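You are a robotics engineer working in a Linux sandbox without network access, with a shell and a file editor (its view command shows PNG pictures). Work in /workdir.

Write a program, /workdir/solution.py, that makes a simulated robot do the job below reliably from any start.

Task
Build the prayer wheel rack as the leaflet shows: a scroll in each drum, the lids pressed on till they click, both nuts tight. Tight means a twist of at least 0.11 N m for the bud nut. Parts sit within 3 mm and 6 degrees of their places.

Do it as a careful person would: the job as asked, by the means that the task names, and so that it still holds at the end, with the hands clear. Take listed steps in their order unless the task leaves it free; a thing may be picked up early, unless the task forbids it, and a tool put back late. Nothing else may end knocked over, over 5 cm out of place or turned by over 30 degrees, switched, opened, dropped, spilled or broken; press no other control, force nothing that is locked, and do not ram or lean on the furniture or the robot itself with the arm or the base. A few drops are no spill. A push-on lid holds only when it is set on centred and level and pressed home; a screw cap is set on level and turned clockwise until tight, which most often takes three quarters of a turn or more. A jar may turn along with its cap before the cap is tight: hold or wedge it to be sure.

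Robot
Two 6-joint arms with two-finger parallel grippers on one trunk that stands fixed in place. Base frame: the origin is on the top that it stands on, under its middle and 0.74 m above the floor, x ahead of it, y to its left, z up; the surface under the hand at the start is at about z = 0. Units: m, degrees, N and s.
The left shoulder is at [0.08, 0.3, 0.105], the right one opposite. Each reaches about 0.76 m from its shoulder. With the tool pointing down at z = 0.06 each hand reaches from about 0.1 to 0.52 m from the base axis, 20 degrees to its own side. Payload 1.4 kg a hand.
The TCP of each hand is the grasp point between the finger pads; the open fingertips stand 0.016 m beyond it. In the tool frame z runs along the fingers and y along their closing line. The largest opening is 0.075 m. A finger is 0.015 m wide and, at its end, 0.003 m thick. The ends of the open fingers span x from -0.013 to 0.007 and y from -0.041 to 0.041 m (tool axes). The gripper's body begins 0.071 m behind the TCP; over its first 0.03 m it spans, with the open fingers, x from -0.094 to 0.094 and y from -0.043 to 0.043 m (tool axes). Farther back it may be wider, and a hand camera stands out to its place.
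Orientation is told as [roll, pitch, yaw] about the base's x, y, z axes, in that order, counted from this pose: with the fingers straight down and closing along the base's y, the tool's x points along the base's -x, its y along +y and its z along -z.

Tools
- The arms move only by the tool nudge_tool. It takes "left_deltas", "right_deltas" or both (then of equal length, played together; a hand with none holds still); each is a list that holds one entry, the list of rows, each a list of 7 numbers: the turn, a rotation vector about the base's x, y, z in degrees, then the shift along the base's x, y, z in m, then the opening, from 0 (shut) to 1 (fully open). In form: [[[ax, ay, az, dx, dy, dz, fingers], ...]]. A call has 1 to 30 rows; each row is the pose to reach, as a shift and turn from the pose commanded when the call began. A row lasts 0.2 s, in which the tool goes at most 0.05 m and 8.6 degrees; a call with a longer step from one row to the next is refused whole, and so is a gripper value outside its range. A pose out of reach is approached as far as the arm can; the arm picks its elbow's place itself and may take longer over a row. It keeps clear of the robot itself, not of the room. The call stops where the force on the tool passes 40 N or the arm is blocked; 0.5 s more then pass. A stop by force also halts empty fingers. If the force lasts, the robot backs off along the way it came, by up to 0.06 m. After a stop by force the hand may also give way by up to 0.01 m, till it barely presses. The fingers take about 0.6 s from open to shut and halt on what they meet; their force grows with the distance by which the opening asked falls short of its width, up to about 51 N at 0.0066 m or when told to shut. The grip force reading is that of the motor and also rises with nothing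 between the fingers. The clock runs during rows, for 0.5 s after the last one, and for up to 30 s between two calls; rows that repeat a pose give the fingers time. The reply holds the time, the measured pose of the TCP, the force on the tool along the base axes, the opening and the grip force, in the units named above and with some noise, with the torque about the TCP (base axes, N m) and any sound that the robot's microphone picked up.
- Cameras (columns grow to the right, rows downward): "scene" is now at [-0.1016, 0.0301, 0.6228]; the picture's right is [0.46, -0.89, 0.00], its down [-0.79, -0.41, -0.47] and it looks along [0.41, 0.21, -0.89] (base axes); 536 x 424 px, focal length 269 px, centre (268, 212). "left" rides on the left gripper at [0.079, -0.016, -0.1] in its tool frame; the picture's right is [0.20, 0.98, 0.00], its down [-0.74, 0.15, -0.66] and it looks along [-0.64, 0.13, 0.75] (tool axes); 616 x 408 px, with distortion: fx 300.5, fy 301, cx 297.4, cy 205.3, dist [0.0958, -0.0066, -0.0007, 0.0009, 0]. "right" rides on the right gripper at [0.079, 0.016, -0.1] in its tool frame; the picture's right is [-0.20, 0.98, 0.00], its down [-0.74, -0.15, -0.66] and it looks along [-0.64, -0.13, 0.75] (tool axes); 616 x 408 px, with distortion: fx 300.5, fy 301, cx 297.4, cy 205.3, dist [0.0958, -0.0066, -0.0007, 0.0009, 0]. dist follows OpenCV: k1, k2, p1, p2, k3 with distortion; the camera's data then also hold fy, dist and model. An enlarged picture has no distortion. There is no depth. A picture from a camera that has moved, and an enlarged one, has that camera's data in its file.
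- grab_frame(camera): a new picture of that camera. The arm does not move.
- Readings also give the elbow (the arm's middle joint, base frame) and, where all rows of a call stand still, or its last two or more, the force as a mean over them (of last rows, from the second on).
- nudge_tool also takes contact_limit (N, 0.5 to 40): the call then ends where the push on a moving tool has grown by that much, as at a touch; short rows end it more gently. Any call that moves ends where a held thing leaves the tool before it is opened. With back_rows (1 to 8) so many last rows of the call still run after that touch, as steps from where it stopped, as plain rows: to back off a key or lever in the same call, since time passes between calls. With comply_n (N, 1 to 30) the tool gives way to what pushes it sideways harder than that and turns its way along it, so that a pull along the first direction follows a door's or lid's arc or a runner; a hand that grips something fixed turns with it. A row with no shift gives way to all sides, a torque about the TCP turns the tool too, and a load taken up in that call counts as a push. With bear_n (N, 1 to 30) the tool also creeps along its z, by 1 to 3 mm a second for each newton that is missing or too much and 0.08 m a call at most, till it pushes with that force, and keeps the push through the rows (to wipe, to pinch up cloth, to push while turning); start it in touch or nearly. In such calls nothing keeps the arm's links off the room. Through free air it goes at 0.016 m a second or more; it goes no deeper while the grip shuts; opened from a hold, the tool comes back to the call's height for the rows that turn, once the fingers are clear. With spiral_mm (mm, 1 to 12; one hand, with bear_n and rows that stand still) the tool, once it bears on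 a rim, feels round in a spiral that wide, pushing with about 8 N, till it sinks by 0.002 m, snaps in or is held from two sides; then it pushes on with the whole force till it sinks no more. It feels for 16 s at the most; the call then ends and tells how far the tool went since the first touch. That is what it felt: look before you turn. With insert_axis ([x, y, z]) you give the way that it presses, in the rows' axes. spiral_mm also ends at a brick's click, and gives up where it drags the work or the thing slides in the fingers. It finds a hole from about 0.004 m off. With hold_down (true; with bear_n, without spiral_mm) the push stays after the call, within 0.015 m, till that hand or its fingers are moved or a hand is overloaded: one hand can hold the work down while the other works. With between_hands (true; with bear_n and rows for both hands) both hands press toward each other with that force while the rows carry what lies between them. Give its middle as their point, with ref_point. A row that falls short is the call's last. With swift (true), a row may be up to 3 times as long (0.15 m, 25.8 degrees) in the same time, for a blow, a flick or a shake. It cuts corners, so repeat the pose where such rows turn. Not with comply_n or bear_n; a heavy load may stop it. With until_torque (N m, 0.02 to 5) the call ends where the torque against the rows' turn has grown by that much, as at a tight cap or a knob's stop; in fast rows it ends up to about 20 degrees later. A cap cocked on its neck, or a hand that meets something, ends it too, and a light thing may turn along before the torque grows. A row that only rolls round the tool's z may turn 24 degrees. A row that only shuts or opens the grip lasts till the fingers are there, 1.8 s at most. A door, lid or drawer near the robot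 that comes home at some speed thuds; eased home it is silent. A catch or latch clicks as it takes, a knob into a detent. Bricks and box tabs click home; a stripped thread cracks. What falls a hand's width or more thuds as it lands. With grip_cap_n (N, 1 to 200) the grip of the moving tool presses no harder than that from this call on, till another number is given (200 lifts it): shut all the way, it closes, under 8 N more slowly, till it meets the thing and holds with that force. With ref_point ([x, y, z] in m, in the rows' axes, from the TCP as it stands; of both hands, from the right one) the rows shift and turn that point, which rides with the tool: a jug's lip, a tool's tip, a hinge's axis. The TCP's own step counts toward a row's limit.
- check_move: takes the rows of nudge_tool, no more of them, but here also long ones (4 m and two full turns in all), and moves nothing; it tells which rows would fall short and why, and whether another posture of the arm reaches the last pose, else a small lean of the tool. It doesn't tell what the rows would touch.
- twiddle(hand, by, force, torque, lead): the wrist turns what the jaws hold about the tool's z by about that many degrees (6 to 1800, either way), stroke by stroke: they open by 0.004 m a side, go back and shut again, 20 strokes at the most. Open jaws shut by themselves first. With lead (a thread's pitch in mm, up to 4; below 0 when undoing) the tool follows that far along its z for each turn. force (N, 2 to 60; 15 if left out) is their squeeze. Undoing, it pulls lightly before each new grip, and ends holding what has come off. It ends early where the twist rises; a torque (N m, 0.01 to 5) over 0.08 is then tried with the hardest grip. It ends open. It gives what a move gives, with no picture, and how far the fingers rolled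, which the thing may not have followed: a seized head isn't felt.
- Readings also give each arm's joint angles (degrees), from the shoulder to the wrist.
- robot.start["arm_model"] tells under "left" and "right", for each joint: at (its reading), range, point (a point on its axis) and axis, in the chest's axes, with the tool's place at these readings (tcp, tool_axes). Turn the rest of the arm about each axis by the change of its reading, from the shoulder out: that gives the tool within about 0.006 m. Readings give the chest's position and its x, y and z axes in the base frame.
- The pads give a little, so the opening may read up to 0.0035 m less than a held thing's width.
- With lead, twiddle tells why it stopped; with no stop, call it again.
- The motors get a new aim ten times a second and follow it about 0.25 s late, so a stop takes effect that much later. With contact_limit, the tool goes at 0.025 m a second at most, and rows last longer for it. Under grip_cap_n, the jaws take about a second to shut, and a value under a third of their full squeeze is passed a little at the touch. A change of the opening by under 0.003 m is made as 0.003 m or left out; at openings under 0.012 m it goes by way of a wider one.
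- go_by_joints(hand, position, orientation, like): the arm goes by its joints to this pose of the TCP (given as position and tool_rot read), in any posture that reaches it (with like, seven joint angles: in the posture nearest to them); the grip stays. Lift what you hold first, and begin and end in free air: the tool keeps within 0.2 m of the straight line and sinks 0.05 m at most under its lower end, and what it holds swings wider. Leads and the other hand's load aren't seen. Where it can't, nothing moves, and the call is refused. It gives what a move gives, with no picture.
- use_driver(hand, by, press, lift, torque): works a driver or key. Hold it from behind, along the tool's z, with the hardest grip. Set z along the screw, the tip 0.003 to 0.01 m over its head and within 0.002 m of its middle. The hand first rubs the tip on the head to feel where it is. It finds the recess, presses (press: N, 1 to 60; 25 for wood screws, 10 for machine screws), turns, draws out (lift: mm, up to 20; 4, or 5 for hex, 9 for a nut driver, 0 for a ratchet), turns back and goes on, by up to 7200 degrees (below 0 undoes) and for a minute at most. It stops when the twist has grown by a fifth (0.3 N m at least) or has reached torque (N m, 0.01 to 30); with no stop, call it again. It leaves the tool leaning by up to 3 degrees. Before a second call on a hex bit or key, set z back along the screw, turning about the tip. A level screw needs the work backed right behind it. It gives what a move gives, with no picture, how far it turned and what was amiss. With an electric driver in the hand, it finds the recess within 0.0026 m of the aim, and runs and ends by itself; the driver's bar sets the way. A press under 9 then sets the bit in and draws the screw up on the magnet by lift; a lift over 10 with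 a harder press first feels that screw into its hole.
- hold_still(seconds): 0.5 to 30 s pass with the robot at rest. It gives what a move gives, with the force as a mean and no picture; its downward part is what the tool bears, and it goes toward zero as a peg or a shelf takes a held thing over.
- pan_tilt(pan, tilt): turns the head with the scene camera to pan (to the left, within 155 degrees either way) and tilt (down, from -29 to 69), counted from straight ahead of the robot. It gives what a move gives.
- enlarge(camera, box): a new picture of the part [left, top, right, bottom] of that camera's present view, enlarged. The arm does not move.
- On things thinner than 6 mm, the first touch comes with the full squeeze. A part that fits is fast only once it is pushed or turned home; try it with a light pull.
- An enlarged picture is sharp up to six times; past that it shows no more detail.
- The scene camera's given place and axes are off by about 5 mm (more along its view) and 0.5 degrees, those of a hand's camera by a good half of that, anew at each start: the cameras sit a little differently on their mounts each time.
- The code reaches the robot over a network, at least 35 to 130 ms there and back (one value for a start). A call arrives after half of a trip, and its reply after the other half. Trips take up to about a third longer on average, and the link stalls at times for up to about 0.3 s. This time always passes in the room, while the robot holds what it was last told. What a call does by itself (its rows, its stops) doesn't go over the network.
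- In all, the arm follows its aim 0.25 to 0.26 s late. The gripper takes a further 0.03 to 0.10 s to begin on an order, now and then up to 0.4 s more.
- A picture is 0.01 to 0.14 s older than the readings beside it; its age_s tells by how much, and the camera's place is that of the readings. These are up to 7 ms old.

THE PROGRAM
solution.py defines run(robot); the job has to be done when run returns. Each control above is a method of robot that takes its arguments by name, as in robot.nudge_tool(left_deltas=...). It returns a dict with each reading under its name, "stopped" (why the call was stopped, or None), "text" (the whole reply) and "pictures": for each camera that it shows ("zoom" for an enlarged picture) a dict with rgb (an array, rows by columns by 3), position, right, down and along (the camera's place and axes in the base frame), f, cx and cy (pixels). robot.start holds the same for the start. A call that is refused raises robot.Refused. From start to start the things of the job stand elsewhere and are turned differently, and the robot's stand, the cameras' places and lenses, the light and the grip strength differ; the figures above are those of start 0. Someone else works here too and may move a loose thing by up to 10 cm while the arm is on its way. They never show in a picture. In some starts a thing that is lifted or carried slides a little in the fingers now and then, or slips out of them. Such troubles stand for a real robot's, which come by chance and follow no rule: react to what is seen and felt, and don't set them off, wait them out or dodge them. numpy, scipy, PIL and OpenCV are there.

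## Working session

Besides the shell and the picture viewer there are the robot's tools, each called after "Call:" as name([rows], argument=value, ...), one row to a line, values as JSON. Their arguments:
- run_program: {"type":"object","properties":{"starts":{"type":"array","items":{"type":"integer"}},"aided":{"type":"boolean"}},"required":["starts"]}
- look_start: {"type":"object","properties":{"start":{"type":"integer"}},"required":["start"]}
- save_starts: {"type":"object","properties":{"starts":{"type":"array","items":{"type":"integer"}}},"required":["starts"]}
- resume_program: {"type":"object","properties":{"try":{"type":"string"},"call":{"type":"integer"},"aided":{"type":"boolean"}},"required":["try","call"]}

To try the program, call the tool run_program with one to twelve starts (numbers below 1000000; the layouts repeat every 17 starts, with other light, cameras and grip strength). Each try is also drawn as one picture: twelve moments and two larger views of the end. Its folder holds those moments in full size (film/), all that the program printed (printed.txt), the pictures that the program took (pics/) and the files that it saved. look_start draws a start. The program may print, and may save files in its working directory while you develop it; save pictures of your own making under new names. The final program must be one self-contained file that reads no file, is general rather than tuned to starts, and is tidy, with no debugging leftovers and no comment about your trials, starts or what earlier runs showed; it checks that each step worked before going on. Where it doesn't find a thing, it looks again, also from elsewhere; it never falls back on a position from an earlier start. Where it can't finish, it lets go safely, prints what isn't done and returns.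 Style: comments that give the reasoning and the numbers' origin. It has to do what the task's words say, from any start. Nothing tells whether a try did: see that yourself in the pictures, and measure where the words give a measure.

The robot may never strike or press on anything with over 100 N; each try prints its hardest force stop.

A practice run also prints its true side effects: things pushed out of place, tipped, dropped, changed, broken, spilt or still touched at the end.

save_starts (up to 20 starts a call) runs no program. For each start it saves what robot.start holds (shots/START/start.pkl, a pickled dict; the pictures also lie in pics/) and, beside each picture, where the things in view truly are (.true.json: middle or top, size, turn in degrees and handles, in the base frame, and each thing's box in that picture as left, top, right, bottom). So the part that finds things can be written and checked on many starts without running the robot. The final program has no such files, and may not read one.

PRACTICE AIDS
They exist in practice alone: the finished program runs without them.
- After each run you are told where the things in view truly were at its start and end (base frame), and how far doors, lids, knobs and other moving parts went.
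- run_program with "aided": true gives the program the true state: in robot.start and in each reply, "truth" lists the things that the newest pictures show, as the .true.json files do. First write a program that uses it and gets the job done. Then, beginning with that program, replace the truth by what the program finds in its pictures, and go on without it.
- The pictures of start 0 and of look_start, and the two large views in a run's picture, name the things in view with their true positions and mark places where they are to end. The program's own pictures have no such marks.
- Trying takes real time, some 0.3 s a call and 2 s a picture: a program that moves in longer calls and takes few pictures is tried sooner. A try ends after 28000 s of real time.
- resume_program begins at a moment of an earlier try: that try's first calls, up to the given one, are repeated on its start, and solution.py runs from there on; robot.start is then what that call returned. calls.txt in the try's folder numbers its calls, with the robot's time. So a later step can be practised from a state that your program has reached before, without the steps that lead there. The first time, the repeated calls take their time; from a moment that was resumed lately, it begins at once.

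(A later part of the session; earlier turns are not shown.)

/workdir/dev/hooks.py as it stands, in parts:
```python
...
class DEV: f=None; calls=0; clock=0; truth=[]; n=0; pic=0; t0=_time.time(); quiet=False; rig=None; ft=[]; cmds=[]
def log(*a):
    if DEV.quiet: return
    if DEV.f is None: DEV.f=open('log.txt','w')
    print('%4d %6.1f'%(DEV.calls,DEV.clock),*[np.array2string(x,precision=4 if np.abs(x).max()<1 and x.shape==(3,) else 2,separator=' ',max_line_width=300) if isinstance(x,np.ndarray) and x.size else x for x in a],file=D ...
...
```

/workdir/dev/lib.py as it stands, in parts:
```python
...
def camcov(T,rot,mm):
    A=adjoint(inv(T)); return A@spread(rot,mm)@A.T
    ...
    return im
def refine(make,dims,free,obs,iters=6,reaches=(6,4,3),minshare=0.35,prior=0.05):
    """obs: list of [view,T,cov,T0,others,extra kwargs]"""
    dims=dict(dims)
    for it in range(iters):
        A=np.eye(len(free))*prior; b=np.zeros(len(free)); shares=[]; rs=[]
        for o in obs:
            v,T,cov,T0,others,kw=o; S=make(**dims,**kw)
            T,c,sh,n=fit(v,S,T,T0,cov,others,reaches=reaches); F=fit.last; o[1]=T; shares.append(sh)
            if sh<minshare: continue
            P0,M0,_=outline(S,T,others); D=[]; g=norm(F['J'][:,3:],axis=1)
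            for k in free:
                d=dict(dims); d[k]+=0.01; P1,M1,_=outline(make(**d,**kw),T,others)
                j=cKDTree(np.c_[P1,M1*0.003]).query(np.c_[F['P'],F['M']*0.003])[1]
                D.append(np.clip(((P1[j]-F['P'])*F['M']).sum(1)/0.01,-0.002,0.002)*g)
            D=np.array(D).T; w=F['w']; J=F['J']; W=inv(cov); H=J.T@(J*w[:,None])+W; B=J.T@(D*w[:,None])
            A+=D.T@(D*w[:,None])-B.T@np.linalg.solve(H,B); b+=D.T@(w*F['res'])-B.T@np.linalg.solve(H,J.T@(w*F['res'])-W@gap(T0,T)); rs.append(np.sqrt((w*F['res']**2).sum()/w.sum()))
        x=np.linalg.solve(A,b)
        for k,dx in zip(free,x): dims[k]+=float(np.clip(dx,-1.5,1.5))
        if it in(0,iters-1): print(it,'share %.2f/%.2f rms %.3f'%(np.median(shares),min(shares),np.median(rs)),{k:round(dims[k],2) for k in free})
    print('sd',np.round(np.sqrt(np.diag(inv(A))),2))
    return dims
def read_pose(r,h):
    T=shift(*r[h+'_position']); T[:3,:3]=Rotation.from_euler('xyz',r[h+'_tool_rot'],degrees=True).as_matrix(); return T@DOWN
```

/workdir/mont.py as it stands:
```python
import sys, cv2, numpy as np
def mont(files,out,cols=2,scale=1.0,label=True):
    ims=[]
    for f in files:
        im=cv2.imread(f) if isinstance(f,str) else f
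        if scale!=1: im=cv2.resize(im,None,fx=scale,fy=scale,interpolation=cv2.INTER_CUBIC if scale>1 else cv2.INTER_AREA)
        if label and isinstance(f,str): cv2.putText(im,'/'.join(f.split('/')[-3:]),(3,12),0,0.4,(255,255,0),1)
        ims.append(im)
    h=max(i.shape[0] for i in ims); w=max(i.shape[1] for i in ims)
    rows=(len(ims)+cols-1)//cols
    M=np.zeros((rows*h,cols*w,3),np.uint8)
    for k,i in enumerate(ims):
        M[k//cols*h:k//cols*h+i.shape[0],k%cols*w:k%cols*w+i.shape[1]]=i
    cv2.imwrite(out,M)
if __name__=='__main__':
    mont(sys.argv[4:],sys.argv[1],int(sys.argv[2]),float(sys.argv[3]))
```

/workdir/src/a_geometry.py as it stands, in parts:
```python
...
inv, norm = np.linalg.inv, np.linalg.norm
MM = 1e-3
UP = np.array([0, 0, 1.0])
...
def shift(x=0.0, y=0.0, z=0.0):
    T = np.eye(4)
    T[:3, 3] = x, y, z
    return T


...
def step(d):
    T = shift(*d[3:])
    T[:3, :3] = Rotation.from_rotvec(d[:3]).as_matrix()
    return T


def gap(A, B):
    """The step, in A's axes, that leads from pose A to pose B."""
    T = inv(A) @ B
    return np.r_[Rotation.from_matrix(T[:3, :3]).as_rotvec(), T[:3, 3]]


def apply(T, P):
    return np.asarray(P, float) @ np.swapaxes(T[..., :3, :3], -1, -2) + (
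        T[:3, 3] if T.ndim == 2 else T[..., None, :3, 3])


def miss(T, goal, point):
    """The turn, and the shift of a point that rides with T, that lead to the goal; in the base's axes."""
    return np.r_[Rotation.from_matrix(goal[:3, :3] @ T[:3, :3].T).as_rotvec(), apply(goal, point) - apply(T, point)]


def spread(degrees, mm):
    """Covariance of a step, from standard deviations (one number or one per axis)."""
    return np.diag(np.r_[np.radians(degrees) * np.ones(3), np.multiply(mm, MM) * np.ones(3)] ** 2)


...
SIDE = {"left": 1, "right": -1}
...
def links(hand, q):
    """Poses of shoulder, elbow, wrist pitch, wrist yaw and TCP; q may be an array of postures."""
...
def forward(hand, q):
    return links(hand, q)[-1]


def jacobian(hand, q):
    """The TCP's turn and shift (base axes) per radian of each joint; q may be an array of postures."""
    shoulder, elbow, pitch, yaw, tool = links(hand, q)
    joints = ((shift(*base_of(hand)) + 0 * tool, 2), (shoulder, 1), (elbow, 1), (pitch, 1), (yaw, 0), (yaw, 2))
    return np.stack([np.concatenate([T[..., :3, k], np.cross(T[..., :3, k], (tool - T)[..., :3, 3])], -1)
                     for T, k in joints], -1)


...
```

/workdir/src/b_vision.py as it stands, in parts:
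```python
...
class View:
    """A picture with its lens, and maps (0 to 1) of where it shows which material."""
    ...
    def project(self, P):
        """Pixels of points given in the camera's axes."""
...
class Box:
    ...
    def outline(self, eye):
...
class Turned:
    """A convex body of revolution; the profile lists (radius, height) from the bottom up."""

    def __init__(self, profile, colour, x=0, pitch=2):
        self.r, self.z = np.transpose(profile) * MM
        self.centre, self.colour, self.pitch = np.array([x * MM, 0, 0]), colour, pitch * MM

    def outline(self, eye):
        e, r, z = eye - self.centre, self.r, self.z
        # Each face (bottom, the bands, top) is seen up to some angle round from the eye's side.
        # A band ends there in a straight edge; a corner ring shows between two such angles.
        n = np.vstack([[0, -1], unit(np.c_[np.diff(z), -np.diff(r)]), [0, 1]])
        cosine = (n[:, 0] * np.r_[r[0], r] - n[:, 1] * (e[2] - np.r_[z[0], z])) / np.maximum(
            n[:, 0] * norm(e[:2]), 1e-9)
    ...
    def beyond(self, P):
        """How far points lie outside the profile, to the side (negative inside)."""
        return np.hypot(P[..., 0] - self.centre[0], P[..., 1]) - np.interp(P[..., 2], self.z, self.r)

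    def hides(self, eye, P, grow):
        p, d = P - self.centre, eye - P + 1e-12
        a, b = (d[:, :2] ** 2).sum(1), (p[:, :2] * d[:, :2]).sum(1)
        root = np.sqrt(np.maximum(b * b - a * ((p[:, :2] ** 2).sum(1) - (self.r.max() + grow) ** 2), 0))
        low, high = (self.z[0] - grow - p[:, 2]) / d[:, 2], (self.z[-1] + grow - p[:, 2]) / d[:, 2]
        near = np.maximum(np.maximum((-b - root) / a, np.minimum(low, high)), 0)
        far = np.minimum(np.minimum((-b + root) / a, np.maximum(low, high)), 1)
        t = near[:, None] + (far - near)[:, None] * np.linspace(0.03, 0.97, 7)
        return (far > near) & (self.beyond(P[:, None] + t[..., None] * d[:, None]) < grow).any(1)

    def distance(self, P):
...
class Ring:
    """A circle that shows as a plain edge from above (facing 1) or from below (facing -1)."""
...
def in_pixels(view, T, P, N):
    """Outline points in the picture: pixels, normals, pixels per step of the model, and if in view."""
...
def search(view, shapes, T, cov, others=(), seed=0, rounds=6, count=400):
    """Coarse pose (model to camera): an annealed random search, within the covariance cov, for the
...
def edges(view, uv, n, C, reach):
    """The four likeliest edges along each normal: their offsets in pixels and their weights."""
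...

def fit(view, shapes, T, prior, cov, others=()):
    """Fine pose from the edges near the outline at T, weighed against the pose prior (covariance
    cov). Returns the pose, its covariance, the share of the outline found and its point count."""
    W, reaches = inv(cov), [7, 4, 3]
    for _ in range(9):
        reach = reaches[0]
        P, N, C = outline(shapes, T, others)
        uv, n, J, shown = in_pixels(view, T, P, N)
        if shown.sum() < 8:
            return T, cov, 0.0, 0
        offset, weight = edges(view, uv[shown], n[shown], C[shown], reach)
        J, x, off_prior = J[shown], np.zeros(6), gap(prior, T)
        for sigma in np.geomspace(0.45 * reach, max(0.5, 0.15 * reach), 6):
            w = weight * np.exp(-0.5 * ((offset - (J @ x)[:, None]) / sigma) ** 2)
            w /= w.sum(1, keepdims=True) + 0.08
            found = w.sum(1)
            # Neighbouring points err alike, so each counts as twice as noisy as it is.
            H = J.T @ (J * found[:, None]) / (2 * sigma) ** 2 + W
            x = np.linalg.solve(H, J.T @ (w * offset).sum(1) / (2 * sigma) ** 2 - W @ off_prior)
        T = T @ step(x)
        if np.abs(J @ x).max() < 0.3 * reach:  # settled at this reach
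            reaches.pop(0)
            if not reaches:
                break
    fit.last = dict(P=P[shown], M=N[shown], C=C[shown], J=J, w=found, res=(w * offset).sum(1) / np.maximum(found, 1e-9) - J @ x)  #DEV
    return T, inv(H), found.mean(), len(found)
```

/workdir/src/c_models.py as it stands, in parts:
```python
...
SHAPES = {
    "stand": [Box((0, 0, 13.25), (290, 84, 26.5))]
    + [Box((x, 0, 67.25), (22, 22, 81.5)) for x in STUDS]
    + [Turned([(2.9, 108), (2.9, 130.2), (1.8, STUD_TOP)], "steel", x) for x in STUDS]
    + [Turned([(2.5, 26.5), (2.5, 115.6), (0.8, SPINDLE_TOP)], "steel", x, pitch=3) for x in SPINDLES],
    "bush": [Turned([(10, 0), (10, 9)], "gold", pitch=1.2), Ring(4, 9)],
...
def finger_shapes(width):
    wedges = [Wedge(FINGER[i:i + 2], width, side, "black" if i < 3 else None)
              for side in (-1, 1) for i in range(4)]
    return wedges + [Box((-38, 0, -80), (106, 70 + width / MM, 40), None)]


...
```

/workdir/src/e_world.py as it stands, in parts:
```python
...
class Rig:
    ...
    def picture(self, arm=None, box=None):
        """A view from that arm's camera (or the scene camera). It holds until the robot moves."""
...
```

```bash
cd /workdir && cat > dev/t25.py <<'EOF'
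exec(open('/workdir/dev/lib.py').read())
np.set_printoptions(precision=2,suppress=True,formatter={'float':'{:5.2f}'.format})
ft,cmds=pickle.load(open('runs/012_start1/ft.pkl','rb'))
J={(c,h):j for c,h,j,*_ in ft}
D=[]
for c,h,q,cmd in cmds:
    if (c,h) not in J: continue
    j=J[c,h]; side=SIDE[h]; raw=np.array([-side * j[0], j[1], j[3], j[4], side * (j[5] - 90), side * j[6]])
    d=gap(forward(h,raw),forward(h,q)); m=miss(forward(h,raw),forward(h,q),[0,0,0])*np.r_[[57.3]*3,[1000]*3]; D.append(m)
    if 125<c<152: print(c,'lead raw',cmd-raw,'finer-raw',q-raw,m)
print(np.std(D,0),np.mean(D,0))
EOF
python dev/t25.py; grep TEXT runs/013_start1/log.txt | head -2; sed -n 3,4p runs/013_start1/calls.txt | cut -c1-300
```

```text
127 lead raw [ 0.49  1.28  0.90 -2.05 -0.93 -0.82] finer-raw [-0.03  0.03  0.08 -0.11 -0.02  0.02] [-0.01 -0.02 -0.02  0.28 -0.15 -0.53]
128 lead raw [ 0.49  1.36  0.90 -2.71 -0.93 -0.72] finer-raw [-0.04 -0.05  0.06 -0.10  0.04  0.03] [ 0.09  0.01  0.01  0.19  0.10  0.12]
129 lead raw [ 0.49  1.54  0.90 -3.25 -1.20 -0.72] finer-raw [ 0.01 -0.04  0.04 -0.01 -0.08 -0.01] [-0.01 -0.06 -0.03  0.10 -0.20  0.02]
131 lead raw [ 0.49  1.74  0.90 -3.99 -1.20 -0.72] finer-raw [-0.01  0.01 -0.02  0.02  0.03  0.01] [-0.01  0.03  0.01  0.00 -0.00  0.02]
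132 lead raw [ 0.49  1.93  0.90 -4.68 -1.20  0.97] finer-raw [ 0.03 -0.03  0.08 -0.14  0.05 -0.06] [ 0.10  0.05 -0.01 -0.33  0.22 -0.08]
133 lead raw [ 0.39  2.10  0.90 -5.21 -1.35  0.87] finer-raw [-0.02  0.00  0.04 -0.04  0.01 -0.02] [-0.00  0.02 -0.04  0.09 -0.12 -0.19]
135 lead raw [ 0.19  1.30  0.80 -1.11 -0.75  0.67] finer-raw [-0.01  0.07 -0.07 -0.00 -0.00  0.04] [-0.00 -0.02  0.02  0.18  0.26 -0.11]
136 lead raw [ 0.29 -1.52 -1.50  0.95 -0.55  0.67] finer-raw [ 0.04  0.03 -0.00 -0.04 -0.00 -0.04] [ 0.01  0.01  0.01 -0.28  0.19 -0.14]
138 lead raw [ 0.38 -1.22 -1.67  1.26 -0.54  0.57] finer-raw [ 0.01 -0.01 -0.06  0.06  0.04 -0.01] [ 0.02  0.04  0.02 -0.19  0.10  0.33]
139 lead raw [-0.16  1.54 -1.66  1.18  1.17  1.00] finer-raw [ 0.01 -0.04  0.24 -0.19  0.02  0.01] [-0.01  0.02  0.03 -0.04  0.25 -0.72]
141 lead raw [-0.12 -1.90  0.66 -0.94  0.47 -0.82] finer-raw [ 0.00  0.06 -0.09 -0.01  0.02 -0.05] [ 0.04  0.02 -0.03  0.03  0.34 -0.06]
143 lead raw [-0.13 -2.38  1.41 -1.35  0.54  0.91] finer-raw [-0.01 -0.10  0.12 -0.06  0.03 -0.01] [ 0.05  0.00 -0.00 -0.10 -0.15  0.27]
144 lead raw [-0.13 -1.91  0.99 -0.95  0.44  0.81] finer-raw [-0.03 -0.08  0.19 -0.07 -0.04 -0.01] [-0.04 -0.01 -0.06  0.14 -0.43 -0.23]
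145 lead raw [-0.13  1.19  0.59 -0.75  0.64 -0.98] finer-raw [ 0.05  0.08 -0.09  0.10 -0.04  0.01] [-0.10  0.01  0.04 -0.30  0.05 -0.27]
146 lead raw [-0.13 -1.60  0.39 -0.45  0.54 -0.58] finer-raw [-0.05 -0.08  0.09 -0.11  0.01 -0.01] [ 0.09 -0.03 -0.05  0.37 -0.05  0.25]
148 lead raw [-0.03 -1.60  0.39 -1.16  0.44  0.83] finer-raw [-0.01 -0.04  0.02 -0.06 -0.02  0.02] [ 0.06 -0.06  0.00  0.23  0.09  0.25]
149 lead raw [-0.03 -1.50  0.39 -0.76  0.44 -0.86] finer-raw [ 0.03  0.07  0.00  0.02 -0.02  0.02] [-0.09  0.02  0.04 -0.20  0.06 -0.58]
150 lead raw [-0.03 -1.88  1.49 -0.76  0.44  0.97] finer-raw [ 0.05  0.02 -0.06  0.03 -0.06  0.05] [-0.03 -0.08  0.07 -0.14  0.19  0.08]
[ 0.05  0.04  0.05  0.25  0.20  0.25] [ 0.01 -0.00  0.00  0.02  0.07 -0.00]
   5   16.6 TEXT hold_still 
   6   18.7 TEXT hold_still 
3 12.5 s nudge_tool
4 14.5 s nudge_tool
```

```bash
cd /workdir && cat > dev/t24.py <<'EOF'
exec(open('/workdir/dev/lib.py').read())
np.set_printoptions(precision=2,suppress=True,formatter={'float':'{:5.2f}'.format})
for run in sys.argv[1:]:
    out=pickle.load(open('runs/%s/fric.pkl'%run,'rb'))
    for h,k in (('right','0'),('right','1'),('left','0')):
        def sel(tags,last=99): return [(c,q) for hh,tag,c,q,*_ in out if hh==h and tag[-1]==k and tag[:-1] in tags][-last:]
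        for name,S in (('BC',sel('BC')),('D',sel('D')),('E',sel('E',5)),('F',sel('F',5))):
            lead=np.mean([c-q for c,q in S],0)
            M=np.array([miss(forward(h,c-lead),forward(h,q),[0,0,.015])*np.r_[[57.3]*3,[1000]*3] for c,q in S])
            print(run[-3:],h[0],k,'%2s'%name,'lead',lead,'cart sd',M.std(0,ddof=1))
EOF
python dev/t24.py 013_start1 013_start20
```

```text
rt1 r 0 BC lead [-0.42 -1.30  0.77 -0.91 -0.64 -0.81] cart sd [ 0.04  0.17  0.10  0.46  0.29  0.29]
rt1 r 0  D lead [-0.51 -1.36  0.82 -0.68 -0.51 -0.68] cart sd [ 0.11  0.08  0.15  0.29  0.19  0.43]
rt1 r 0  E lead [ 0.34  1.04 -1.46  0.99  0.89  1.08] cart sd [ 0.05  0.11  0.10  0.35  0.48  0.14]
rt1 r 0  F lead [-0.54 -1.40  0.74 -0.73 -0.56 -0.71] cart sd [ 0.21  0.24  0.07  0.34  0.32  0.61]
rt1 r 1 BC lead [-0.47 -0.76  0.79 -0.87 -0.58 -0.78] cart sd [ 0.10  0.12  0.06  0.24  0.30  0.47]
rt1 r 1  D lead [-0.55 -0.78  0.74 -0.66 -0.49 -0.64] cart sd [ 0.13  0.10  0.18  0.25  0.48  0.24]
rt1 r 1  E lead [ 0.24  0.69 -1.41  0.83  0.86  1.09] cart sd [ 0.18  0.17  0.21  0.34  0.35  0.36]
rt1 r 1  F lead [-0.67 -0.86  0.92 -0.74 -0.51 -0.60] cart sd [ 0.05  0.16  0.04  0.40  0.12  0.40]
rt1 l 0 BC lead [-0.29 -1.20  0.96 -1.18 -0.86 -0.91] cart sd [ 0.16  0.07  0.13  0.51  0.39  0.29]
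rt1 l 0  D lead [-0.49 -1.28  0.97 -0.99 -0.63 -0.72] cart sd [ 0.07  0.18  0.07  0.36  0.33  0.36]
rt1 l 0  E lead [ 0.31  0.96 -1.26  0.96  0.78  0.95] cart sd [ 0.05  0.14  0.07  0.24  0.26  0.42]
rt1 l 0  F lead [-0.37 -1.41  1.14 -1.19 -0.77 -0.83] cart sd [ 0.17  0.13  0.04  0.50  0.41  0.34]
t20 r 0 BC lead [-0.41 -1.45  0.75 -1.02 -0.73 -0.66] cart sd [ 0.13  0.18  0.07  0.45  0.66  0.90]
t20 r 0  D lead [-0.52 -1.47  0.73 -0.86 -0.60 -0.54] cart sd [ 0.10  0.09  0.14  0.23  0.77  0.62]
t20 r 0  E lead [ 0.44  1.09 -1.24  1.04  0.87  0.68] cart sd [ 0.07  0.17  0.17  0.22  0.21  0.46]
t20 r 0  F lead [-0.47 -1.39  0.65 -0.78 -0.65 -0.57] cart sd [ 0.12  0.07  0.15  0.45  0.47  0.49]
t20 r 1 BC lead [-0.51 -0.77  0.58 -0.83 -0.61 -0.54] cart sd [ 0.10  0.12  0.08  0.33  0.66  0.67]
t20 r 1  D lead [-0.53 -0.81  0.56 -0.70 -0.68 -0.66] cart sd [ 0.08  0.16  0.17  0.36  0.56  0.12]
t20 r 1  E lead [ 0.30  0.81 -1.22  0.96  0.86  0.84] cart sd [ 0.10  0.08  0.08  0.29  0.77  0.20]
t20 r 1  F lead [-0.62 -0.69  0.58 -0.69 -0.58 -0.49] cart sd [ 0.11  0.08  0.18  0.39  0.68  0.56]
t20 l 0 BC lead [-0.39 -1.20  0.82 -1.06 -0.93 -0.83] cart sd [ 0.12  0.09  0.07  0.56  0.67  0.43]
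t20 l 0  D lead [-0.34 -1.06  0.68 -0.81 -0.86 -0.81] cart sd [ 0.12  0.14  0.18  0.24  0.51  0.26]
t20 l 0  E lead [ 0.38  0.98 -1.27  0.90  0.61  0.74] cart sd [ 0.15  0.16  0.14  0.30  0.39  0.22]
t20 l 0  F lead [-0.30 -1.45  1.06 -1.00 -0.82 -0.90] cart sd [ 0.12  0.12  0.20  0.43  0.61  0.47]
```

```bash
cd /workdir && cat > dev/t25.py <<'EOF'
exec(open('/workdir/dev/lib.py').read())
from scipy.optimize import least_squares
np.set_printoptions(precision=2,suppress=True,formatter={'float':'{:5.2f}'.format})
ft,cmds=pickle.load(open('runs/012_start1/ft.pkl','rb'))
def levers(hand,q):
    frames, J = links(hand, q), jacobian(hand, q)
    points, Jt = [T[..., :3, 3] for T in frames], np.swapaxes(J, -1, -2)
    return np.r_[0,[(np.cross(UP, np.mean(points[i + 1:], 0) - points[i]) * Jt[..., i + 1, :3]).sum(-1) for i in range(4)],0]
D=[];prev={}
for c,h,q,cmd in cmds:
    if h in prev: D.append((cmd-q,levers(h,q),q-prev[h]))
    prev[h]=q
for run in('013_start1','013_start20'):
    for h,tag,c,q,*_ in pickle.load(open('runs/%s/fric.pkl'%run,'rb'))[::3]:
        if tag[0] in 'BC': D.append((c-q,levers(h,q),np.sign(c-q)*5))
D=np.array(D)
for j in range(6):
    L,lv,mv=D[:,0,j],D[:,1,j],D[:,2,j]; k=(np.abs(mv)>1.5)&(np.abs(L)>0.1)
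    s=np.sign(L[k]); A=np.c_[s,s*np.abs(lv[k]),np.ones(k.sum()),lv[k]]
    r=least_squares(lambda x:np.r_[A@x-L[k],0.05*x],np.zeros(4),loss='soft_l1',f_scale=0.2)
    print(j,k.sum(),r.x,'rms %.2f'%np.median(np.abs(r.fun)),'lever range',lv[k].min().round(2),lv[k].max().round(2))
EOF
python dev/t25.py
```

```text
0 29 [ 0.38  0.00  0.03  0.00] rms 0.10 lever range 0.0 0.0
1 40 [ 0.17  3.66  0.02 -0.84] rms 0.11 lever range 0.05 0.37
2 53 [ 1.34 -0.78  0.43 -2.35] rms 0.16 lever range 0.25 0.28
3 55 [ 0.91  2.22 -0.05 -0.29] rms 0.15 lever range 0.01 0.06
4 31 [ 0.83  1.51  0.05 -8.15] rms 0.07 lever range -0.04 0.04
5 33 [ 0.95  0.00  0.09  0.00] rms 0.09 lever range 0.0 0.0
```

```bash
cd /workdir && cat > dev/t24.py <<'EOF'
exec(open('/workdir/dev/lib.py').read())
np.set_printoptions(precision=2,suppress=True,formatter={'float':'{:5.2f}'.format})
for run in sys.argv[1:]:
    out=pickle.load(open('runs/%s/fric.pkl'%run,'rb'))
    for h,k in (('right','0'),('right','1'),('left','0')):
        def m(tags,last=99): 
            S=[(np.radians(c-q),jacobian(h,q).T@np.r_[tq,f],np.r_[f,tq]) for hh,tag,c,q,t,f,tq,mf in out if hh==h and tag[-1]==k and tag[:-1] in tags][-last:]
            return np.mean(S,0)
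        a,b=m('E',5),(m('F',5)+m('D'))/2
        print(h,k,'K',-(a[1]-b[1])/(a[0]-b[0]),'tauE',a[1],'tauF',b[1],'wrench',a[2],b[2])
EOF
python dev/t24.py 013_start1 013_start20
```

```text
right 0 K [15.02 -42.70 105.77 -104.10 10.56  8.22] tauE [ 0.01  1.02  2.13  1.53 -0.11 -0.14] tauF [ 0.23 -0.78 -2.00 -1.55  0.15  0.12] wrench [-5.12 -2.48 -4.18 -0.02 -0.07 -0.08] [ 5.12  2.86  3.57 -0.01  0.05  0.06]
right 1 K [16.21 -37.49 75.29 -61.09  7.87  6.06] tauE [-0.05  0.55  1.52  0.81 -0.05 -0.10] tauF [ 0.19 -0.44 -1.43 -0.83  0.13  0.08] wrench [-2.98 -1.56 -3.48 -0.01 -0.05 -0.06] [ 2.83  1.89  3.07  0.01  0.06  0.07]
left 0 K [57.79 -34.64 90.36 -65.92 12.91 -2.56] tauE [-0.37  0.85  1.97  1.21 -0.17  0.05] tauF [ 0.38 -0.55 -1.69 -1.15  0.16 -0.03] wrench [-4.50  0.78 -4.10 -0.04 -0.05 -0.06] [ 4.40 -1.05  3.25  0.06  0.08  0.08]
right 0 K [13.26 -37.18 111.73 -87.00  9.67  9.44] tauE [-0.13  0.95  1.95  1.40 -0.15 -0.10] tauF [ 0.09 -0.69 -1.82 -1.43  0.10  0.10] wrench [-4.48 -2.58 -3.88 -0.01 -0.07 -0.06] [ 4.88  2.38  3.23 -0.00  0.06  0.05]
right 1 K [26.45 -29.48 87.35 -55.53 13.46  4.06] tauE [-0.20  0.56  1.58  0.85 -0.18 -0.06] tauF [ 0.21 -0.25 -1.14 -0.75  0.16  0.04] wrench [-2.84 -2.22 -3.60 -0.03 -0.07 -0.05] [ 2.56  1.95  2.19  0.01  0.07  0.04]
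left 0 K [41.72 -33.56 98.05 -78.00  8.66 -2.50] tauE [-0.27  0.80  1.98  1.27 -0.11  0.03] tauF [ 0.24 -0.50 -1.68 -1.19  0.11 -0.04] wrench [-4.58  1.16 -3.98 -0.03 -0.04 -0.06] [ 4.37 -1.43  3.04  0.06  0.04  0.06]
```

```bash
cd /workdir && cat > dev/t25.py <<'EOF'
exec(open('/workdir/dev/lib.py').read())
np.set_printoptions(precision=2,suppress=True,formatter={'float':'{:5.2f}'.format})
ft,cmds=pickle.load(open('runs/012_start1/ft.pkl','rb'))
J={(c,h):r for c,h,*r in ft}
for c,h,q,cmd in cmds:
    if (c,h) in J and (123<c<137 or 162<c<178):
        j,mf,f,tq,l=J[c,h]; f=mf or f
        print(c,'lead',cmd-q,'F',np.array(f),'M',np.array(tq),'JtF',-jacobian(h,q).T@np.r_[tq,f], 'Klead',np.radians(cmd-q)*[80,80,80,10,10,10])
EOF
python dev/t25.py | cut -c1-230
```

```text
125 lead [ 0.55  1.02  0.92 -1.40 -0.91 -0.87] F [ 1.10 -0.90  4.30] M [-0.01  0.10  0.08] JtF [ 0.42  1.51  0.98  0.06  0.08 -0.09] Klead [ 0.77  1.42  1.29 -0.24 -0.16 -0.15]
127 lead [ 0.53  1.25  0.81 -1.94 -0.91 -0.84] F [ 0.50 -3.30  6.40] M [ 0.10  0.17  0.12] JtF [ 0.33  2.16  0.82 -0.31 -0.04 -0.07] Klead [ 0.73  1.75  1.14 -0.34 -0.16 -0.15]
128 lead [ 0.53  1.41  0.84 -2.61 -0.97 -0.75] F [ 0.20 -3.50  6.80] M [ 0.07  0.11  0.17] JtF [ 0.18  2.27  0.83 -0.36 -0.04 -0.13] Klead [ 0.74  1.97  1.17 -0.46 -0.17 -0.13]
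129 lead [ 0.48  1.57  0.85 -3.24 -1.12 -0.70] F [-0.10 -3.90  6.30] M [ 0.03  0.17  0.12] JtF [ 0.15  1.99  0.48 -0.55 -0.10 -0.05] Klead [ 0.67  2.20  1.19 -0.57 -0.20 -0.12]
131 lead [ 0.50  1.73  0.92 -4.01 -1.23 -0.73] F [ 1.40 -4.80  8.20] M [ 0.06  0.20  0.12] JtF [ 0.80  2.67  0.86 -0.55  0.13 -0.11] Klead [ 0.70  2.42  1.28 -0.70 -0.22 -0.13]
132 lead [ 0.47  1.95  0.82 -4.54 -1.25  1.02] F [ 0.30 -3.70  9.70] M [-0.01  0.26  0.02] JtF [ 0.39  3.23  1.50 -0.34 -0.08  0.06] Klead [ 0.65  2.73  1.14 -0.79 -0.22  0.18]
133 lead [ 0.41  2.10  0.86 -5.18 -1.36  0.89] F [ 0.20 -4.70  9.20] M [-0.02  0.32  0.13] JtF [ 0.32  2.93  0.99 -0.63 -0.16 -0.02] Klead [ 0.58  2.93  1.20 -0.90 -0.24  0.16]
135 lead [ 0.20  1.23  0.86 -1.11 -0.75  0.63] F [-0.09 -2.52  5.28] M [-0.05  0.06 -0.02] JtF [ 0.19  1.76  0.66 -0.26  0.04  0.03] Klead [ 0.29  1.72  1.21 -0.19 -0.13  0.11]
136 lead [ 0.25 -1.56 -1.49  0.99 -0.54  0.70] F [ 0.50 -0.60 -3.60] M [ 0.06  0.07 -0.04] JtF [ 0.29 -1.39 -1.20 -0.31  0.05  0.05] Klead [ 0.35 -2.17 -2.09  0.17 -0.09  0.12]
164 lead [ 0.31  1.22  1.42 -3.15 -1.28 -0.60] F [ 0.50 -4.40  8.40] M [ 0.16  0.16  0.16] JtF [ 0.34  1.83  0.98 -0.39  0.08 -0.15] Klead [ 0.43  1.70  1.98 -0.55 -0.22 -0.10]
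165 lead [ 0.27  1.58  1.37 -3.90 -1.67 -0.56] F [-0.20 -5.50 10.40] M [ 0.20  0.21  0.19] JtF [ 0.22  2.24  1.11 -0.55 -0.04 -0.14] Klead [ 0.38  2.21  1.91 -0.68 -0.29 -0.10]
166 lead [ 0.20  1.83  1.42 -4.67 -2.09 -0.50] F [-1.20 -6.90 13.40] M [ 0.21  0.29  0.22] JtF [ 0.05  2.83  1.34 -0.78 -0.20 -0.11] Klead [ 0.28  2.55  1.98 -0.81 -0.36 -0.09]
168 lead [ 0.08  2.15  1.38 -5.41 -2.35  0.86] F [-0.40 -8.30 16.10] M [ 0.16  0.44  0.12] JtF [ 0.47  3.32  1.61 -0.98 -0.07 -0.02] Klead [ 0.11  3.00  1.93 -0.94 -0.41  0.15]
169 lead [ 0.20  2.40  1.45 -6.21 -2.79  0.85] F [-3.50 -9.10 15.60] M [ 0.25  0.36  0.19] JtF [-0.33  3.14  0.98 -1.29 -0.51  0.01] Klead [ 0.27  3.34  2.03 -1.08 -0.49  0.15]
170 lead [ 0.13  2.75  1.37 -6.82 -3.04  0.82] F [-2.90 -10.80 17.70] M [ 0.27  0.45  0.21] JtF [-0.06  3.53  1.04 -1.52 -0.41 -0.01] Klead [ 0.18  3.84  1.92 -1.19 -0.53  0.14]
172 lead [ 0.16  3.05  1.40 -7.67 -3.43  0.79] F [-3.70 -11.50 18.60] M [ 0.17  0.47  0.20] JtF [-0.20  3.57  0.87 -1.78 -0.49  0.01] Klead [ 0.23  4.26  1.96 -1.34 -0.60  0.14]
173 lead [ 0.19  3.32  1.40 -8.43 -3.80  0.67] F [-4.80 -11.20 20.00] M [ 0.13  0.51  0.20] JtF [-0.51  3.87  1.19 -1.76 -0.70  0.07] Klead [ 0.27  4.63  1.95 -1.47 -0.66  0.12]
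174 lead [ 0.10  3.52  1.43 -9.16 -4.06  0.75] F [-3.70 -11.70 22.50] M [ 0.24  0.66  0.24] JtF [-0.22  4.56  1.89 -1.59 -0.67  0.05] Klead [ 0.14  4.91  1.99 -1.60 -0.71  0.13]
176 lead [-0.44  1.02  1.27 -0.77 -1.07  0.74] F [-3.60 -8.67 16.94] M [-0.02  0.13 -0.03] JtF [-0.15  3.81  1.57 -0.84 -0.02  0.07] Klead [-0.61  1.42  1.78 -0.13 -0.19  0.13]
177 lead [-0.47 -1.07 -1.25  0.70 -0.66  0.77] F [-0.10  0.20 -3.30] M [ 0.03  0.08 -0.03] JtF [-0.02 -0.92 -0.96 -0.23 -0.12  0.09] Klead [-0.66 -1.50 -1.75  0.12 -0.11  0.13]
```

```bash
cd /workdir && cat > dev/t26.py <<'EOF'
exec(open('/workdir/dev/lib.py').read())
L=pickle.load(open('runs/008_start1/log.pkl','rb'))
for i,(tag,r,p) in enumerate(L):
    if p and p.get('pictures'):
        for k,v in p['pictures'].items(): print(i,tag,k,v['rgb'].shape,round(v['f']),round(v['cx']),round(v['cy']),np.round(v['along'],3),end=' | ')
        if i%2: print()
EOF
python dev/t26.py | cut -c1-220 | head -50; cat shots/1/*.true.json 2>/dev/null | head -c 600; ls shots/1 shots/1/pics
```

```text
0 grip1_0 right (408, 616, 3) 300 297 205 [ 0.642  0.764 -0.066] | 1 grip1_0_z zoom (411, 616, 3) 667 168 345 [ 0.642  0.764 -0.066] | 
2 own1 left (408, 616, 3) 300 297 205 [ 0.823 -0.395 -0.408] | 3 grip1_-85 right (408, 616, 3) 300 297 205 [ 0.642  0.764 -0.066] | 
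4 grip1_-85_z zoom (411, 616, 3) 661 230 291 [ 0.642  0.764 -0.066] | 5 own1 left (408, 616, 3) 300 297 205 [ 0.065 -0.805 -0.59 ] | 
6 grip0.3_-85 right (408, 616, 3) 300 297 205 [ 0.642  0.764 -0.066] | 7 grip0.3_-85_z zoom (411, 616, 3) 661 230 291 [ 0.642  0.764 -0.066] | 
8 own0.3 left (408, 616, 3) 300 297 205 [ 0.063 -0.804 -0.591] | 9 grip1_85 right (408, 616, 3) 300 297 205 [ 0.642  0.764 -0.066] | 
10 grip1_85_z zoom (411, 616, 3) 662 227 323 [ 0.642  0.764 -0.066] | 11 own1 left (408, 616, 3) 300 297 205 [ 0.578  0.391 -0.716] | 
12 drum lid_above left (408, 616, 3) 300 297 205 [ 0.784 -0.281 -0.554] | 13 drum lid_above_z zoom (411, 616, 3) 1131 214 648 [ 0.784 -0.281 -0.553] | 
14 drum lid_at left (408, 616, 3) 300 297 205 [ 0.786 -0.282 -0.55 ] | 15 drum lid_at_z zoom (411, 616, 3) 829 365 220 [ 0.787 -0.282 -0.549] | 
16 drum lid_held left (408, 616, 3) 300 297 205 [ 0.855 -0.432 -0.286] | 17 drum lid_side right (408, 616, 3) 300 297 205 [ 0.642  0.764 -0.066] | 
18 drum lid_side_z zoom (411, 616, 3) 1818 189 917 [ 0.642  0.764 -0.066] | 19 drum lid_under right (408, 616, 3) 300 297 205 [ 0.642  0.764 -0.066] | 
20 drum lid_under_z zoom (411, 616, 3) 1378 220 747 [ 0.642  0.764 -0.066] | 21 bud nut_above left (408, 616, 3) 300 297 205 [ 0.706  0.44  -0.555] | 
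22 bud nut_above_z zoom (411, 616, 3) 1129 273 659 [ 0.707  0.44  -0.554] | 23 bud nut_at left (408, 616, 3) 300 297 205 [ 0.71   0.442 -0.548] | 
24 bud nut_at_z zoom (411, 616, 3) 1123 291 365 [ 0.711  0.442 -0.547] | 25 bud nut_held left (408, 616, 3) 300 297 205 [ 0.856 -0.439 -0.274] | 
26 bud nut_side right (408, 616, 3) 300 297 205 [ 0.642  0.764 -0.066] | 27 bud nut_side_z zoom (411, 616, 3) 1817 224 905 [ 0.642  0.764 -0.066] | 
28 bud nut_under right (408, 616, 3) 300 297 205 [ 0.642  0.764 -0.066] | 29 bud nut_under_z zoom (411, 616, 3) 1382 66 505 [ 0.642  0.764 -0.066] | 
30 wheel drum_above left (408, 616, 3) 300 297 205 [ 0.038  0.66  -0.751] | 31 wheel drum_above_z zoom (411, 616, 3) 1124 269 409 [ 0.038  0.66  -0.75 ] | 
32 wheel drum_at left (408, 616, 3) 300 297 205 [ 0.04   0.665 -0.746] | 33 wheel drum_at_z zoom (411, 616, 3) 829 277 220 [ 0.04   0.666 -0.745] | 
34 wheel drum_held left (408, 616, 3) 300 297 205 [ 0.843 -0.43  -0.323] | 35 wheel drum_side right (408, 616, 3) 300 297 205 [ 0.642  0.764 -0.066] | 
36 wheel drum_side_z zoom (411, 616, 3) 1824 105 918 [ 0.642  0.764 -0.066] | 37 wheel drum_under right (408, 616, 3) 300 297 205 [ 0.642  0.764 -0.066] | 
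38 wheel drum_under_z zoom (411, 616, 3) 1380 44 298 [ 0.642  0.764 -0.066] | 39 paper scroll_above left (408, 616, 3) 300 297 205 [ 0.602  0.576 -0.553] | 
40 paper scroll_above_z zoom (411, 616, 3) 1121 239 592 [ 0.602  0.576 -0.553] | 41 paper scroll_at left (408, 616, 3) 300 297 205 [ 0.605  0.577 -0.549] | 
42 paper scroll_at_z zoom (411, 616, 3) 1124 255 361 [ 0.605  0.577 -0.549] | 43 paper scroll_held left (408, 616, 3) 300 297 205 [ 0.859 -0.438 -0.265] | 
44 paper scroll_side right (408, 616, 3) 300 297 205 [ 0.642  0.764 -0.065] | 45 paper scroll_side_z zoom (411, 616, 3) 1817 296 906 [ 0.642  0.764 -0.065] | 
46 paper scroll_under right (408, 616, 3) 300 297 205 [ 0.642  0.764 -0.065] | 47 paper scroll_under_z zoom (411, 616, 3) 1381 75 518 [ 0.642  0.764 -0.065] | 
48 bearing bush_above left (408, 616, 3) 300 297 205 [ 0.31  -0.581 -0.752] | 49 bearing bush_above_z zoom (411, 616, 3) 1124 284 507 [ 0.311 -0.582 -0.751] | 
50 bearing bush_at left (408, 616, 3) 300 297 205 [ 0.31  -0.581 -0.752] | 51 bearing bush_at_z zoom (411, 616, 3) 1124 276 288 [ 0.31  -0.581 -0.752] | 
52 bearing bush_held left (408, 616, 3) 300 297 205 [ 0.847 -0.428 -0.314] | 53 bearing bush_side right (408, 616, 3) 300 297 205 [ 0.642  0.764 -0.067] | 
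54 bearing bush_side_z zoom (411, 616, 3) 1821 147 912 [ 0.642  0.764 -0.067] | 55 bearing bush_under right (408, 616, 3) 300 297 205 [ 0.642  0.764 -0.067] | 
56 bearing bush_under_z zoom (411, 616, 3) 1382 66 487 [ 0.642  0.764 -0.067] | 
shots/1:
pics
start.pkl

shots/1/pics:
000_left.json
000_left.png
000_left.true.json
000_right.json
000_right.png
000_right.true.json
000_scene.json
000_scene.png
000_scene.true.json
```

```bash
cd /workdir && cat > dev/t26.py <<'EOF'
exec(open('/workdir/dev/lib.py').read())
L=pickle.load(open('runs/008_start1/log.pkl','rb'))
ims=[]
for i in (36,38,33,18,20,15,45,47,42,27,29,24):
    v=list(L[i][2]['pictures'].values())[0]; ims.append(cv2.resize((255*(v['rgb'][...,::-1]/255.)**0.7).astype(np.uint8),None,fx=0.8,fy=0.8))
cv2.imwrite('/tmp/m.png',np.vstack([np.hstack(ims[i:i+3]) for i in range(0,12,3)]))
EOF
python dev/t26.py
```

```text
(no output)
```

View /tmp/m.png

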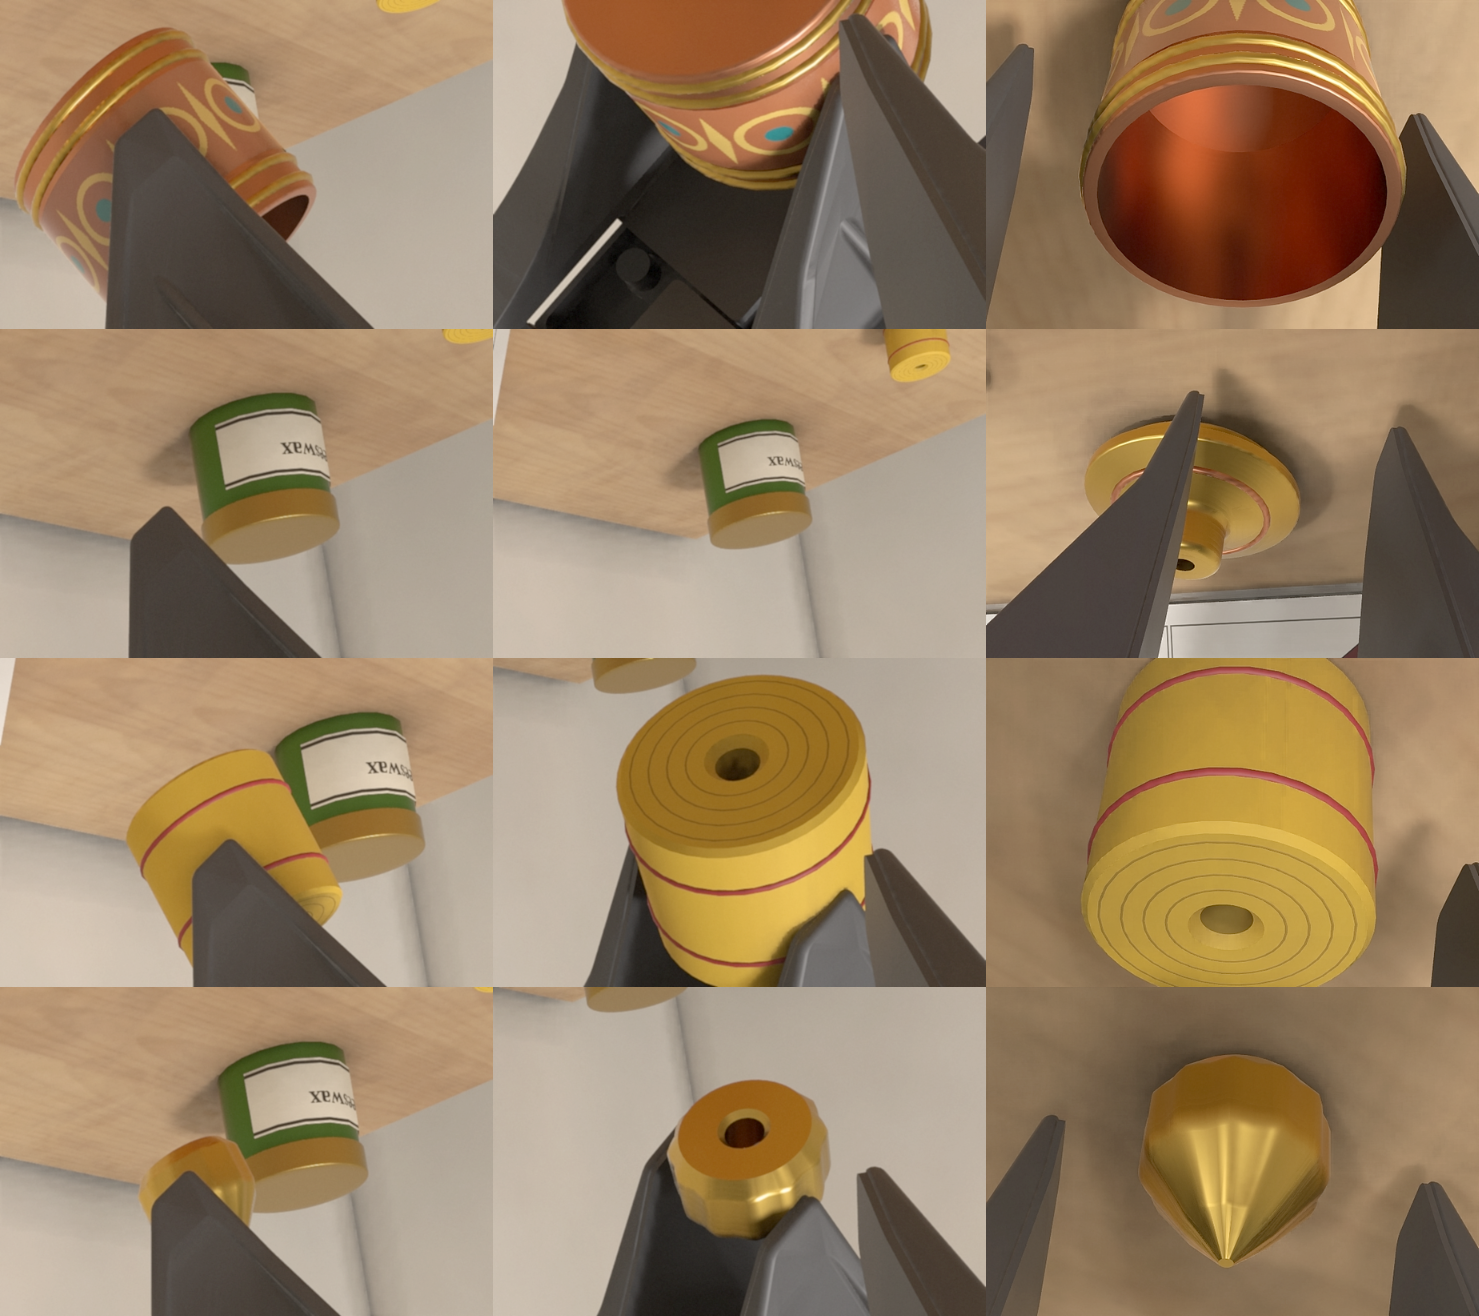

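```bash
cd /workdir && python - <<'EOF'
import re
def sub(f,a,b,n=1):
    s=open(f).read(); assert s.count(a)>=1,(f,a); open(f,'w').write(s.replace(a,b) if n==0 else s.replace(a,b,n))
f='src/b_vision.py'
s=open(f).read(); i=s.index('def fit(view')
s=s[:i]+'''def fit(view, shapes, T, prior, cov, others=()):
    """Fine pose from the edges near the outline at T, weighed against the pose prior (covariance
    cov). Returns the pose, its covariance, the share of the outline found and its point count."""
    # A seventh unknown lets blur and shading swell the whole outline by some 0.3 pixels, which
    # would otherwise pass for nearness. In close views the model's own error outweighs the pixel.
    W, reaches = np.pad(inv(cov), (0, 1)) + np.diag([0] * 6 + [0.3 ** -2]), [7, 4, 3]
    fuzz = np.clip(0.25 * MM * view.f[0] / norm(T[:3, 3]), 1, 2.5)
    for _ in range(9):
        reach = fuzz * reaches[0]
        P, N, C = outline(shapes, T, others)
        uv, n, J, shown = in_pixels(view, T, P, N)
        if shown.sum() < 8:
            return T, cov, 0.0, 0
        offset, weight = edges(view, uv[shown], n[shown], C[shown], reach)
        J, x, off_prior = np.c_[J, C != "plain"][shown], np.zeros(7), np.r_[gap(prior, T), 0]
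        for sigma in np.geomspace(0.45 * reach, 0.16 * reach, 6):
            w = weight * np.exp(-0.5 * ((offset - (J @ x)[:, None]) / sigma) ** 2)
            w /= w.sum(1, keepdims=True) + 0.08
            found = w.sum(1)
            # Neighbouring points err alike, so each counts as twice as noisy as it is.
            H = J.T @ (J * found[:, None]) / (2 * sigma) ** 2 + W
            x = np.linalg.solve(H, J.T @ (w * offset).sum(1) / (2 * sigma) ** 2 - W @ off_prior)
        T = T @ step(x[:6])
        if np.abs(J[:, :6] @ x[:6]).max() < 0.3 * reach:  # settled at this reach
            reaches.pop(0)
            if not reaches:
                break
    fit.last = dict(P=P[shown], M=N[shown], C=C[shown], J=J, w=found, swell=x[6], sigma=sigma, res=(w * offset).sum(1) / np.maximum(found, 1e-9) - J @ x)  #DEV
    return T, inv(H)[:6, :6], found.mean(), len(found)
'''
open(f,'w').write(s)
sub(f,'''    """A convex body of revolution; the profile lists (radius, height) from the bottom up."""

    def __init__(self, profile, colour, x=0, pitch=2):
        self.r, self.z = np.transpose(profile) * MM
''','''    """A convex body of revolution; the profile lists (radius, height) from the bottom up. One can
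    look into it from above through its bore. Its outline has a point every pitch."""

    def __init__(self, profile, colour, x=0, pitch=2, bore=0):
        self.r, self.z, self.bore = *np.transpose(profile) * MM, bore * MM
''')
sub(f,'''        return (far > near) & (self.beyond(P[:, None] + t[..., None] * d[:, None]) < grow).any(1)
''','''        rays = p[:, None] + t[..., None] * d[:, None]
        solid = (self.beyond(rays + self.centre) < grow) & (norm(rays[..., :2], axis=-1) > self.bore - grow)
        return (far > near) & solid.any(1)
''')
s=open('dev/lib.py').read(); i=s.index('def refine'); j=s.index('def read_pose')
s=s[:i]+'''def refine(make,dims,free,obs,iters=6,minshare=0.35,prior=0.05):
    """obs: list of [view,T,cov,T0,others]"""
    dims=dict(dims)
    for it in range(iters):
        A=np.eye(len(free))*prior; b=np.zeros(len(free)); shares=[]; rs=[]; sw=[]
        for o in obs:
            v,T,cov,T0,others=o[:5]; S=make(**dims)
            T,c,sh,n=fit(v,S,T,T0,cov,others); F=fit.last; o[1]=T; shares.append(sh)
            if sh<minshare: continue
            P0,M0,_=outline(S,T,others); D=[]; g=norm(F['J'][:,3:6],axis=1); sw.append(F['swell'])
            for k in free:
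                d=dict(dims); d[k]+=0.01; P1,M1,_=outline(make(**d),T,others)
                j=cKDTree(np.c_[P1,M1*0.003]).query(np.c_[F['P'],F['M']*0.003])[1]
                D.append(np.clip(((P1[j]-F['P'])*F['M']).sum(1)/0.01,-0.002,0.002)*g)
            D=np.array(D).T; w=F['w']/(2*F['sigma'])**2; J=F['J']; W=np.pad(inv(cov),(0,1))+np.diag([0]*6+[0.3**-2]); H=J.T@(J*w[:,None])+W; B=J.T@(D*w[:,None])
            A+=D.T@(D*w[:,None])-B.T@np.linalg.solve(H,B); b+=D.T@(w*F['res'])-B.T@np.linalg.solve(H,J.T@(w*F['res'])-W@np.r_[gap(T0,T),F['swell']]); rs.append(np.sqrt((w*F['res']**2).sum()/w.sum()))
        x=np.linalg.solve(A,b)
        for k,dx in zip(free,x): dims[k]+=float(np.clip(dx,-1.5,1.5))
        if it in(0,iters-1): print(it,'share %.2f/%.2f rms %.3f swell %.2f+-%.2f'%(np.median(shares),min(shares),np.median(rs),np.mean(sw),np.std(sw)),{k:round(dims[k],2) for k in free})
    print('sd',np.round(np.sqrt(np.diag(inv(A))),2))
    return dims
'''+s[j:]
open('dev/lib.py','w').write(s)
EOF
cat > dev/t27.py <<'EOF'
exec(open('/workdir/dev/lib.py').read())
L=pickle.load(open('runs/008_start1/log.pkl','rb'))
def drum(R=25,B=26,a=1.8,b=7.6,c=40.4,d=46.2,H=48,bore=22.7,e=0.5):
    return [Turned([(R-e,0),(R,e),(R,H)],"copper",bore=bore)]+[Turned([(R,z-.9),(B,z+.5),(B,y-.5),(R,y+.9)],"copper",bore=bore) for z,y in((a,b),(c,d))]+[Ring(bore,H)]
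obs=[]
for f in sorted(glob.glob('runs/012_start1/fits/*drum*.pkl')):
    pic,name,prior,T,cov,oth,share,good=pickle.load(open(f,'rb'))
    if not good: continue
    pic['rgb']=cv2.imdecode(pic['rgb'],1); v=View(pic)
    obs.append([v,T,spread(3,10),T,[(p,SHAPES[s] if isinstance(s,str) else finger_shapes(s)) for p,s in oth]])
obs=obs[::2]
for i in (30,32):
    r=L[i][1]; full=View(list(L[i][2]['pictures'].values())[0]); z=View(list(L[i+1][2]['pictures'].values())[0])
    best=None
    for xy in ((0.201,0.335),(0.11,0.483)):
        prior=inv(full.told)@shift(*xy); cov=camcov(prior,3,10)+spread(1,10); oth=[(inv(full.told)@read_pose(r,'left'),finger_shapes(r['left_gripper_width']))]
        for seed in range(3):
            o=fit(full,drum(),search(full,drum(),prior,cov,oth,seed),prior,cov,oth)
            if best is None or o[2]*o[3]>best[2]*best[3]: best=o
    print(best[2:]); obs.append([z,best[0],spread(3,10),best[0],oth]); obs.append([full,best[0],spread(3,10),best[0],oth])
d=refine(drum,dict(R=25,B=26,a=1.8,b=7.6,c=40.4,d=46.2,H=48,bore=22.7,e=.5),['B','a','b','c','d','H','bore'],obs,prior=1)
ims=[]
for o in (obs[-4],obs[-2],obs[1],obs[3]):
    F=fit(o[0],drum(**d),o[1],o[3],o[2],o[4]); print(F[2:]); im=cv2.resize(o[0].picture['rgb'][:408,:,::-1],None,fx=1.2,fy=1.2); Fl=fit.last
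    for p,w in zip(o[0].project(apply(F[0],Fl['P'])),Fl['w']): cv2.circle(im,tuple(int(x) for x in np.round(((p+.5)*1.2-.5)*8)),7,(0,255,0) if w>.5 else (255,0,255),-1,cv2.LINE_AA,3)
    ims.append(im)
cv2.imwrite('/tmp/m.png',np.vstack([np.hstack(ims[:2]),np.hstack(ims[2:])]))
EOF
python dev/t27.py
```

```text
(np.float64(0.7449918740171655), 235)
(np.float64(0.7200536810210609), 235)
0 share 0.62/0.53 rms 0.444 swell -0.30+-0.29 {'B': 26.08, 'a': 1.81, 'b': 8.01, 'c': 40.1, 'd': 46.14, 'H': 47.89, 'bore': 22.84}
5 share 0.65/0.58 rms 0.455 swell -0.19+-0.29 {'B': 26.18, 'a': 1.74, 'b': 9.28, 'c': 38.06, 'd': 46.06, 'H': 47.4, 'bore': 22.9}
sd [0.03 0.12 0.37 0.2  0.11 0.11 0.03]
(np.float64(0.7860208563586394), 196)
(np.float64(0.729480066498351), 217)
(np.float64(0.5839585098269727), 278)
(np.float64(0.5887675450066683), 259)
```

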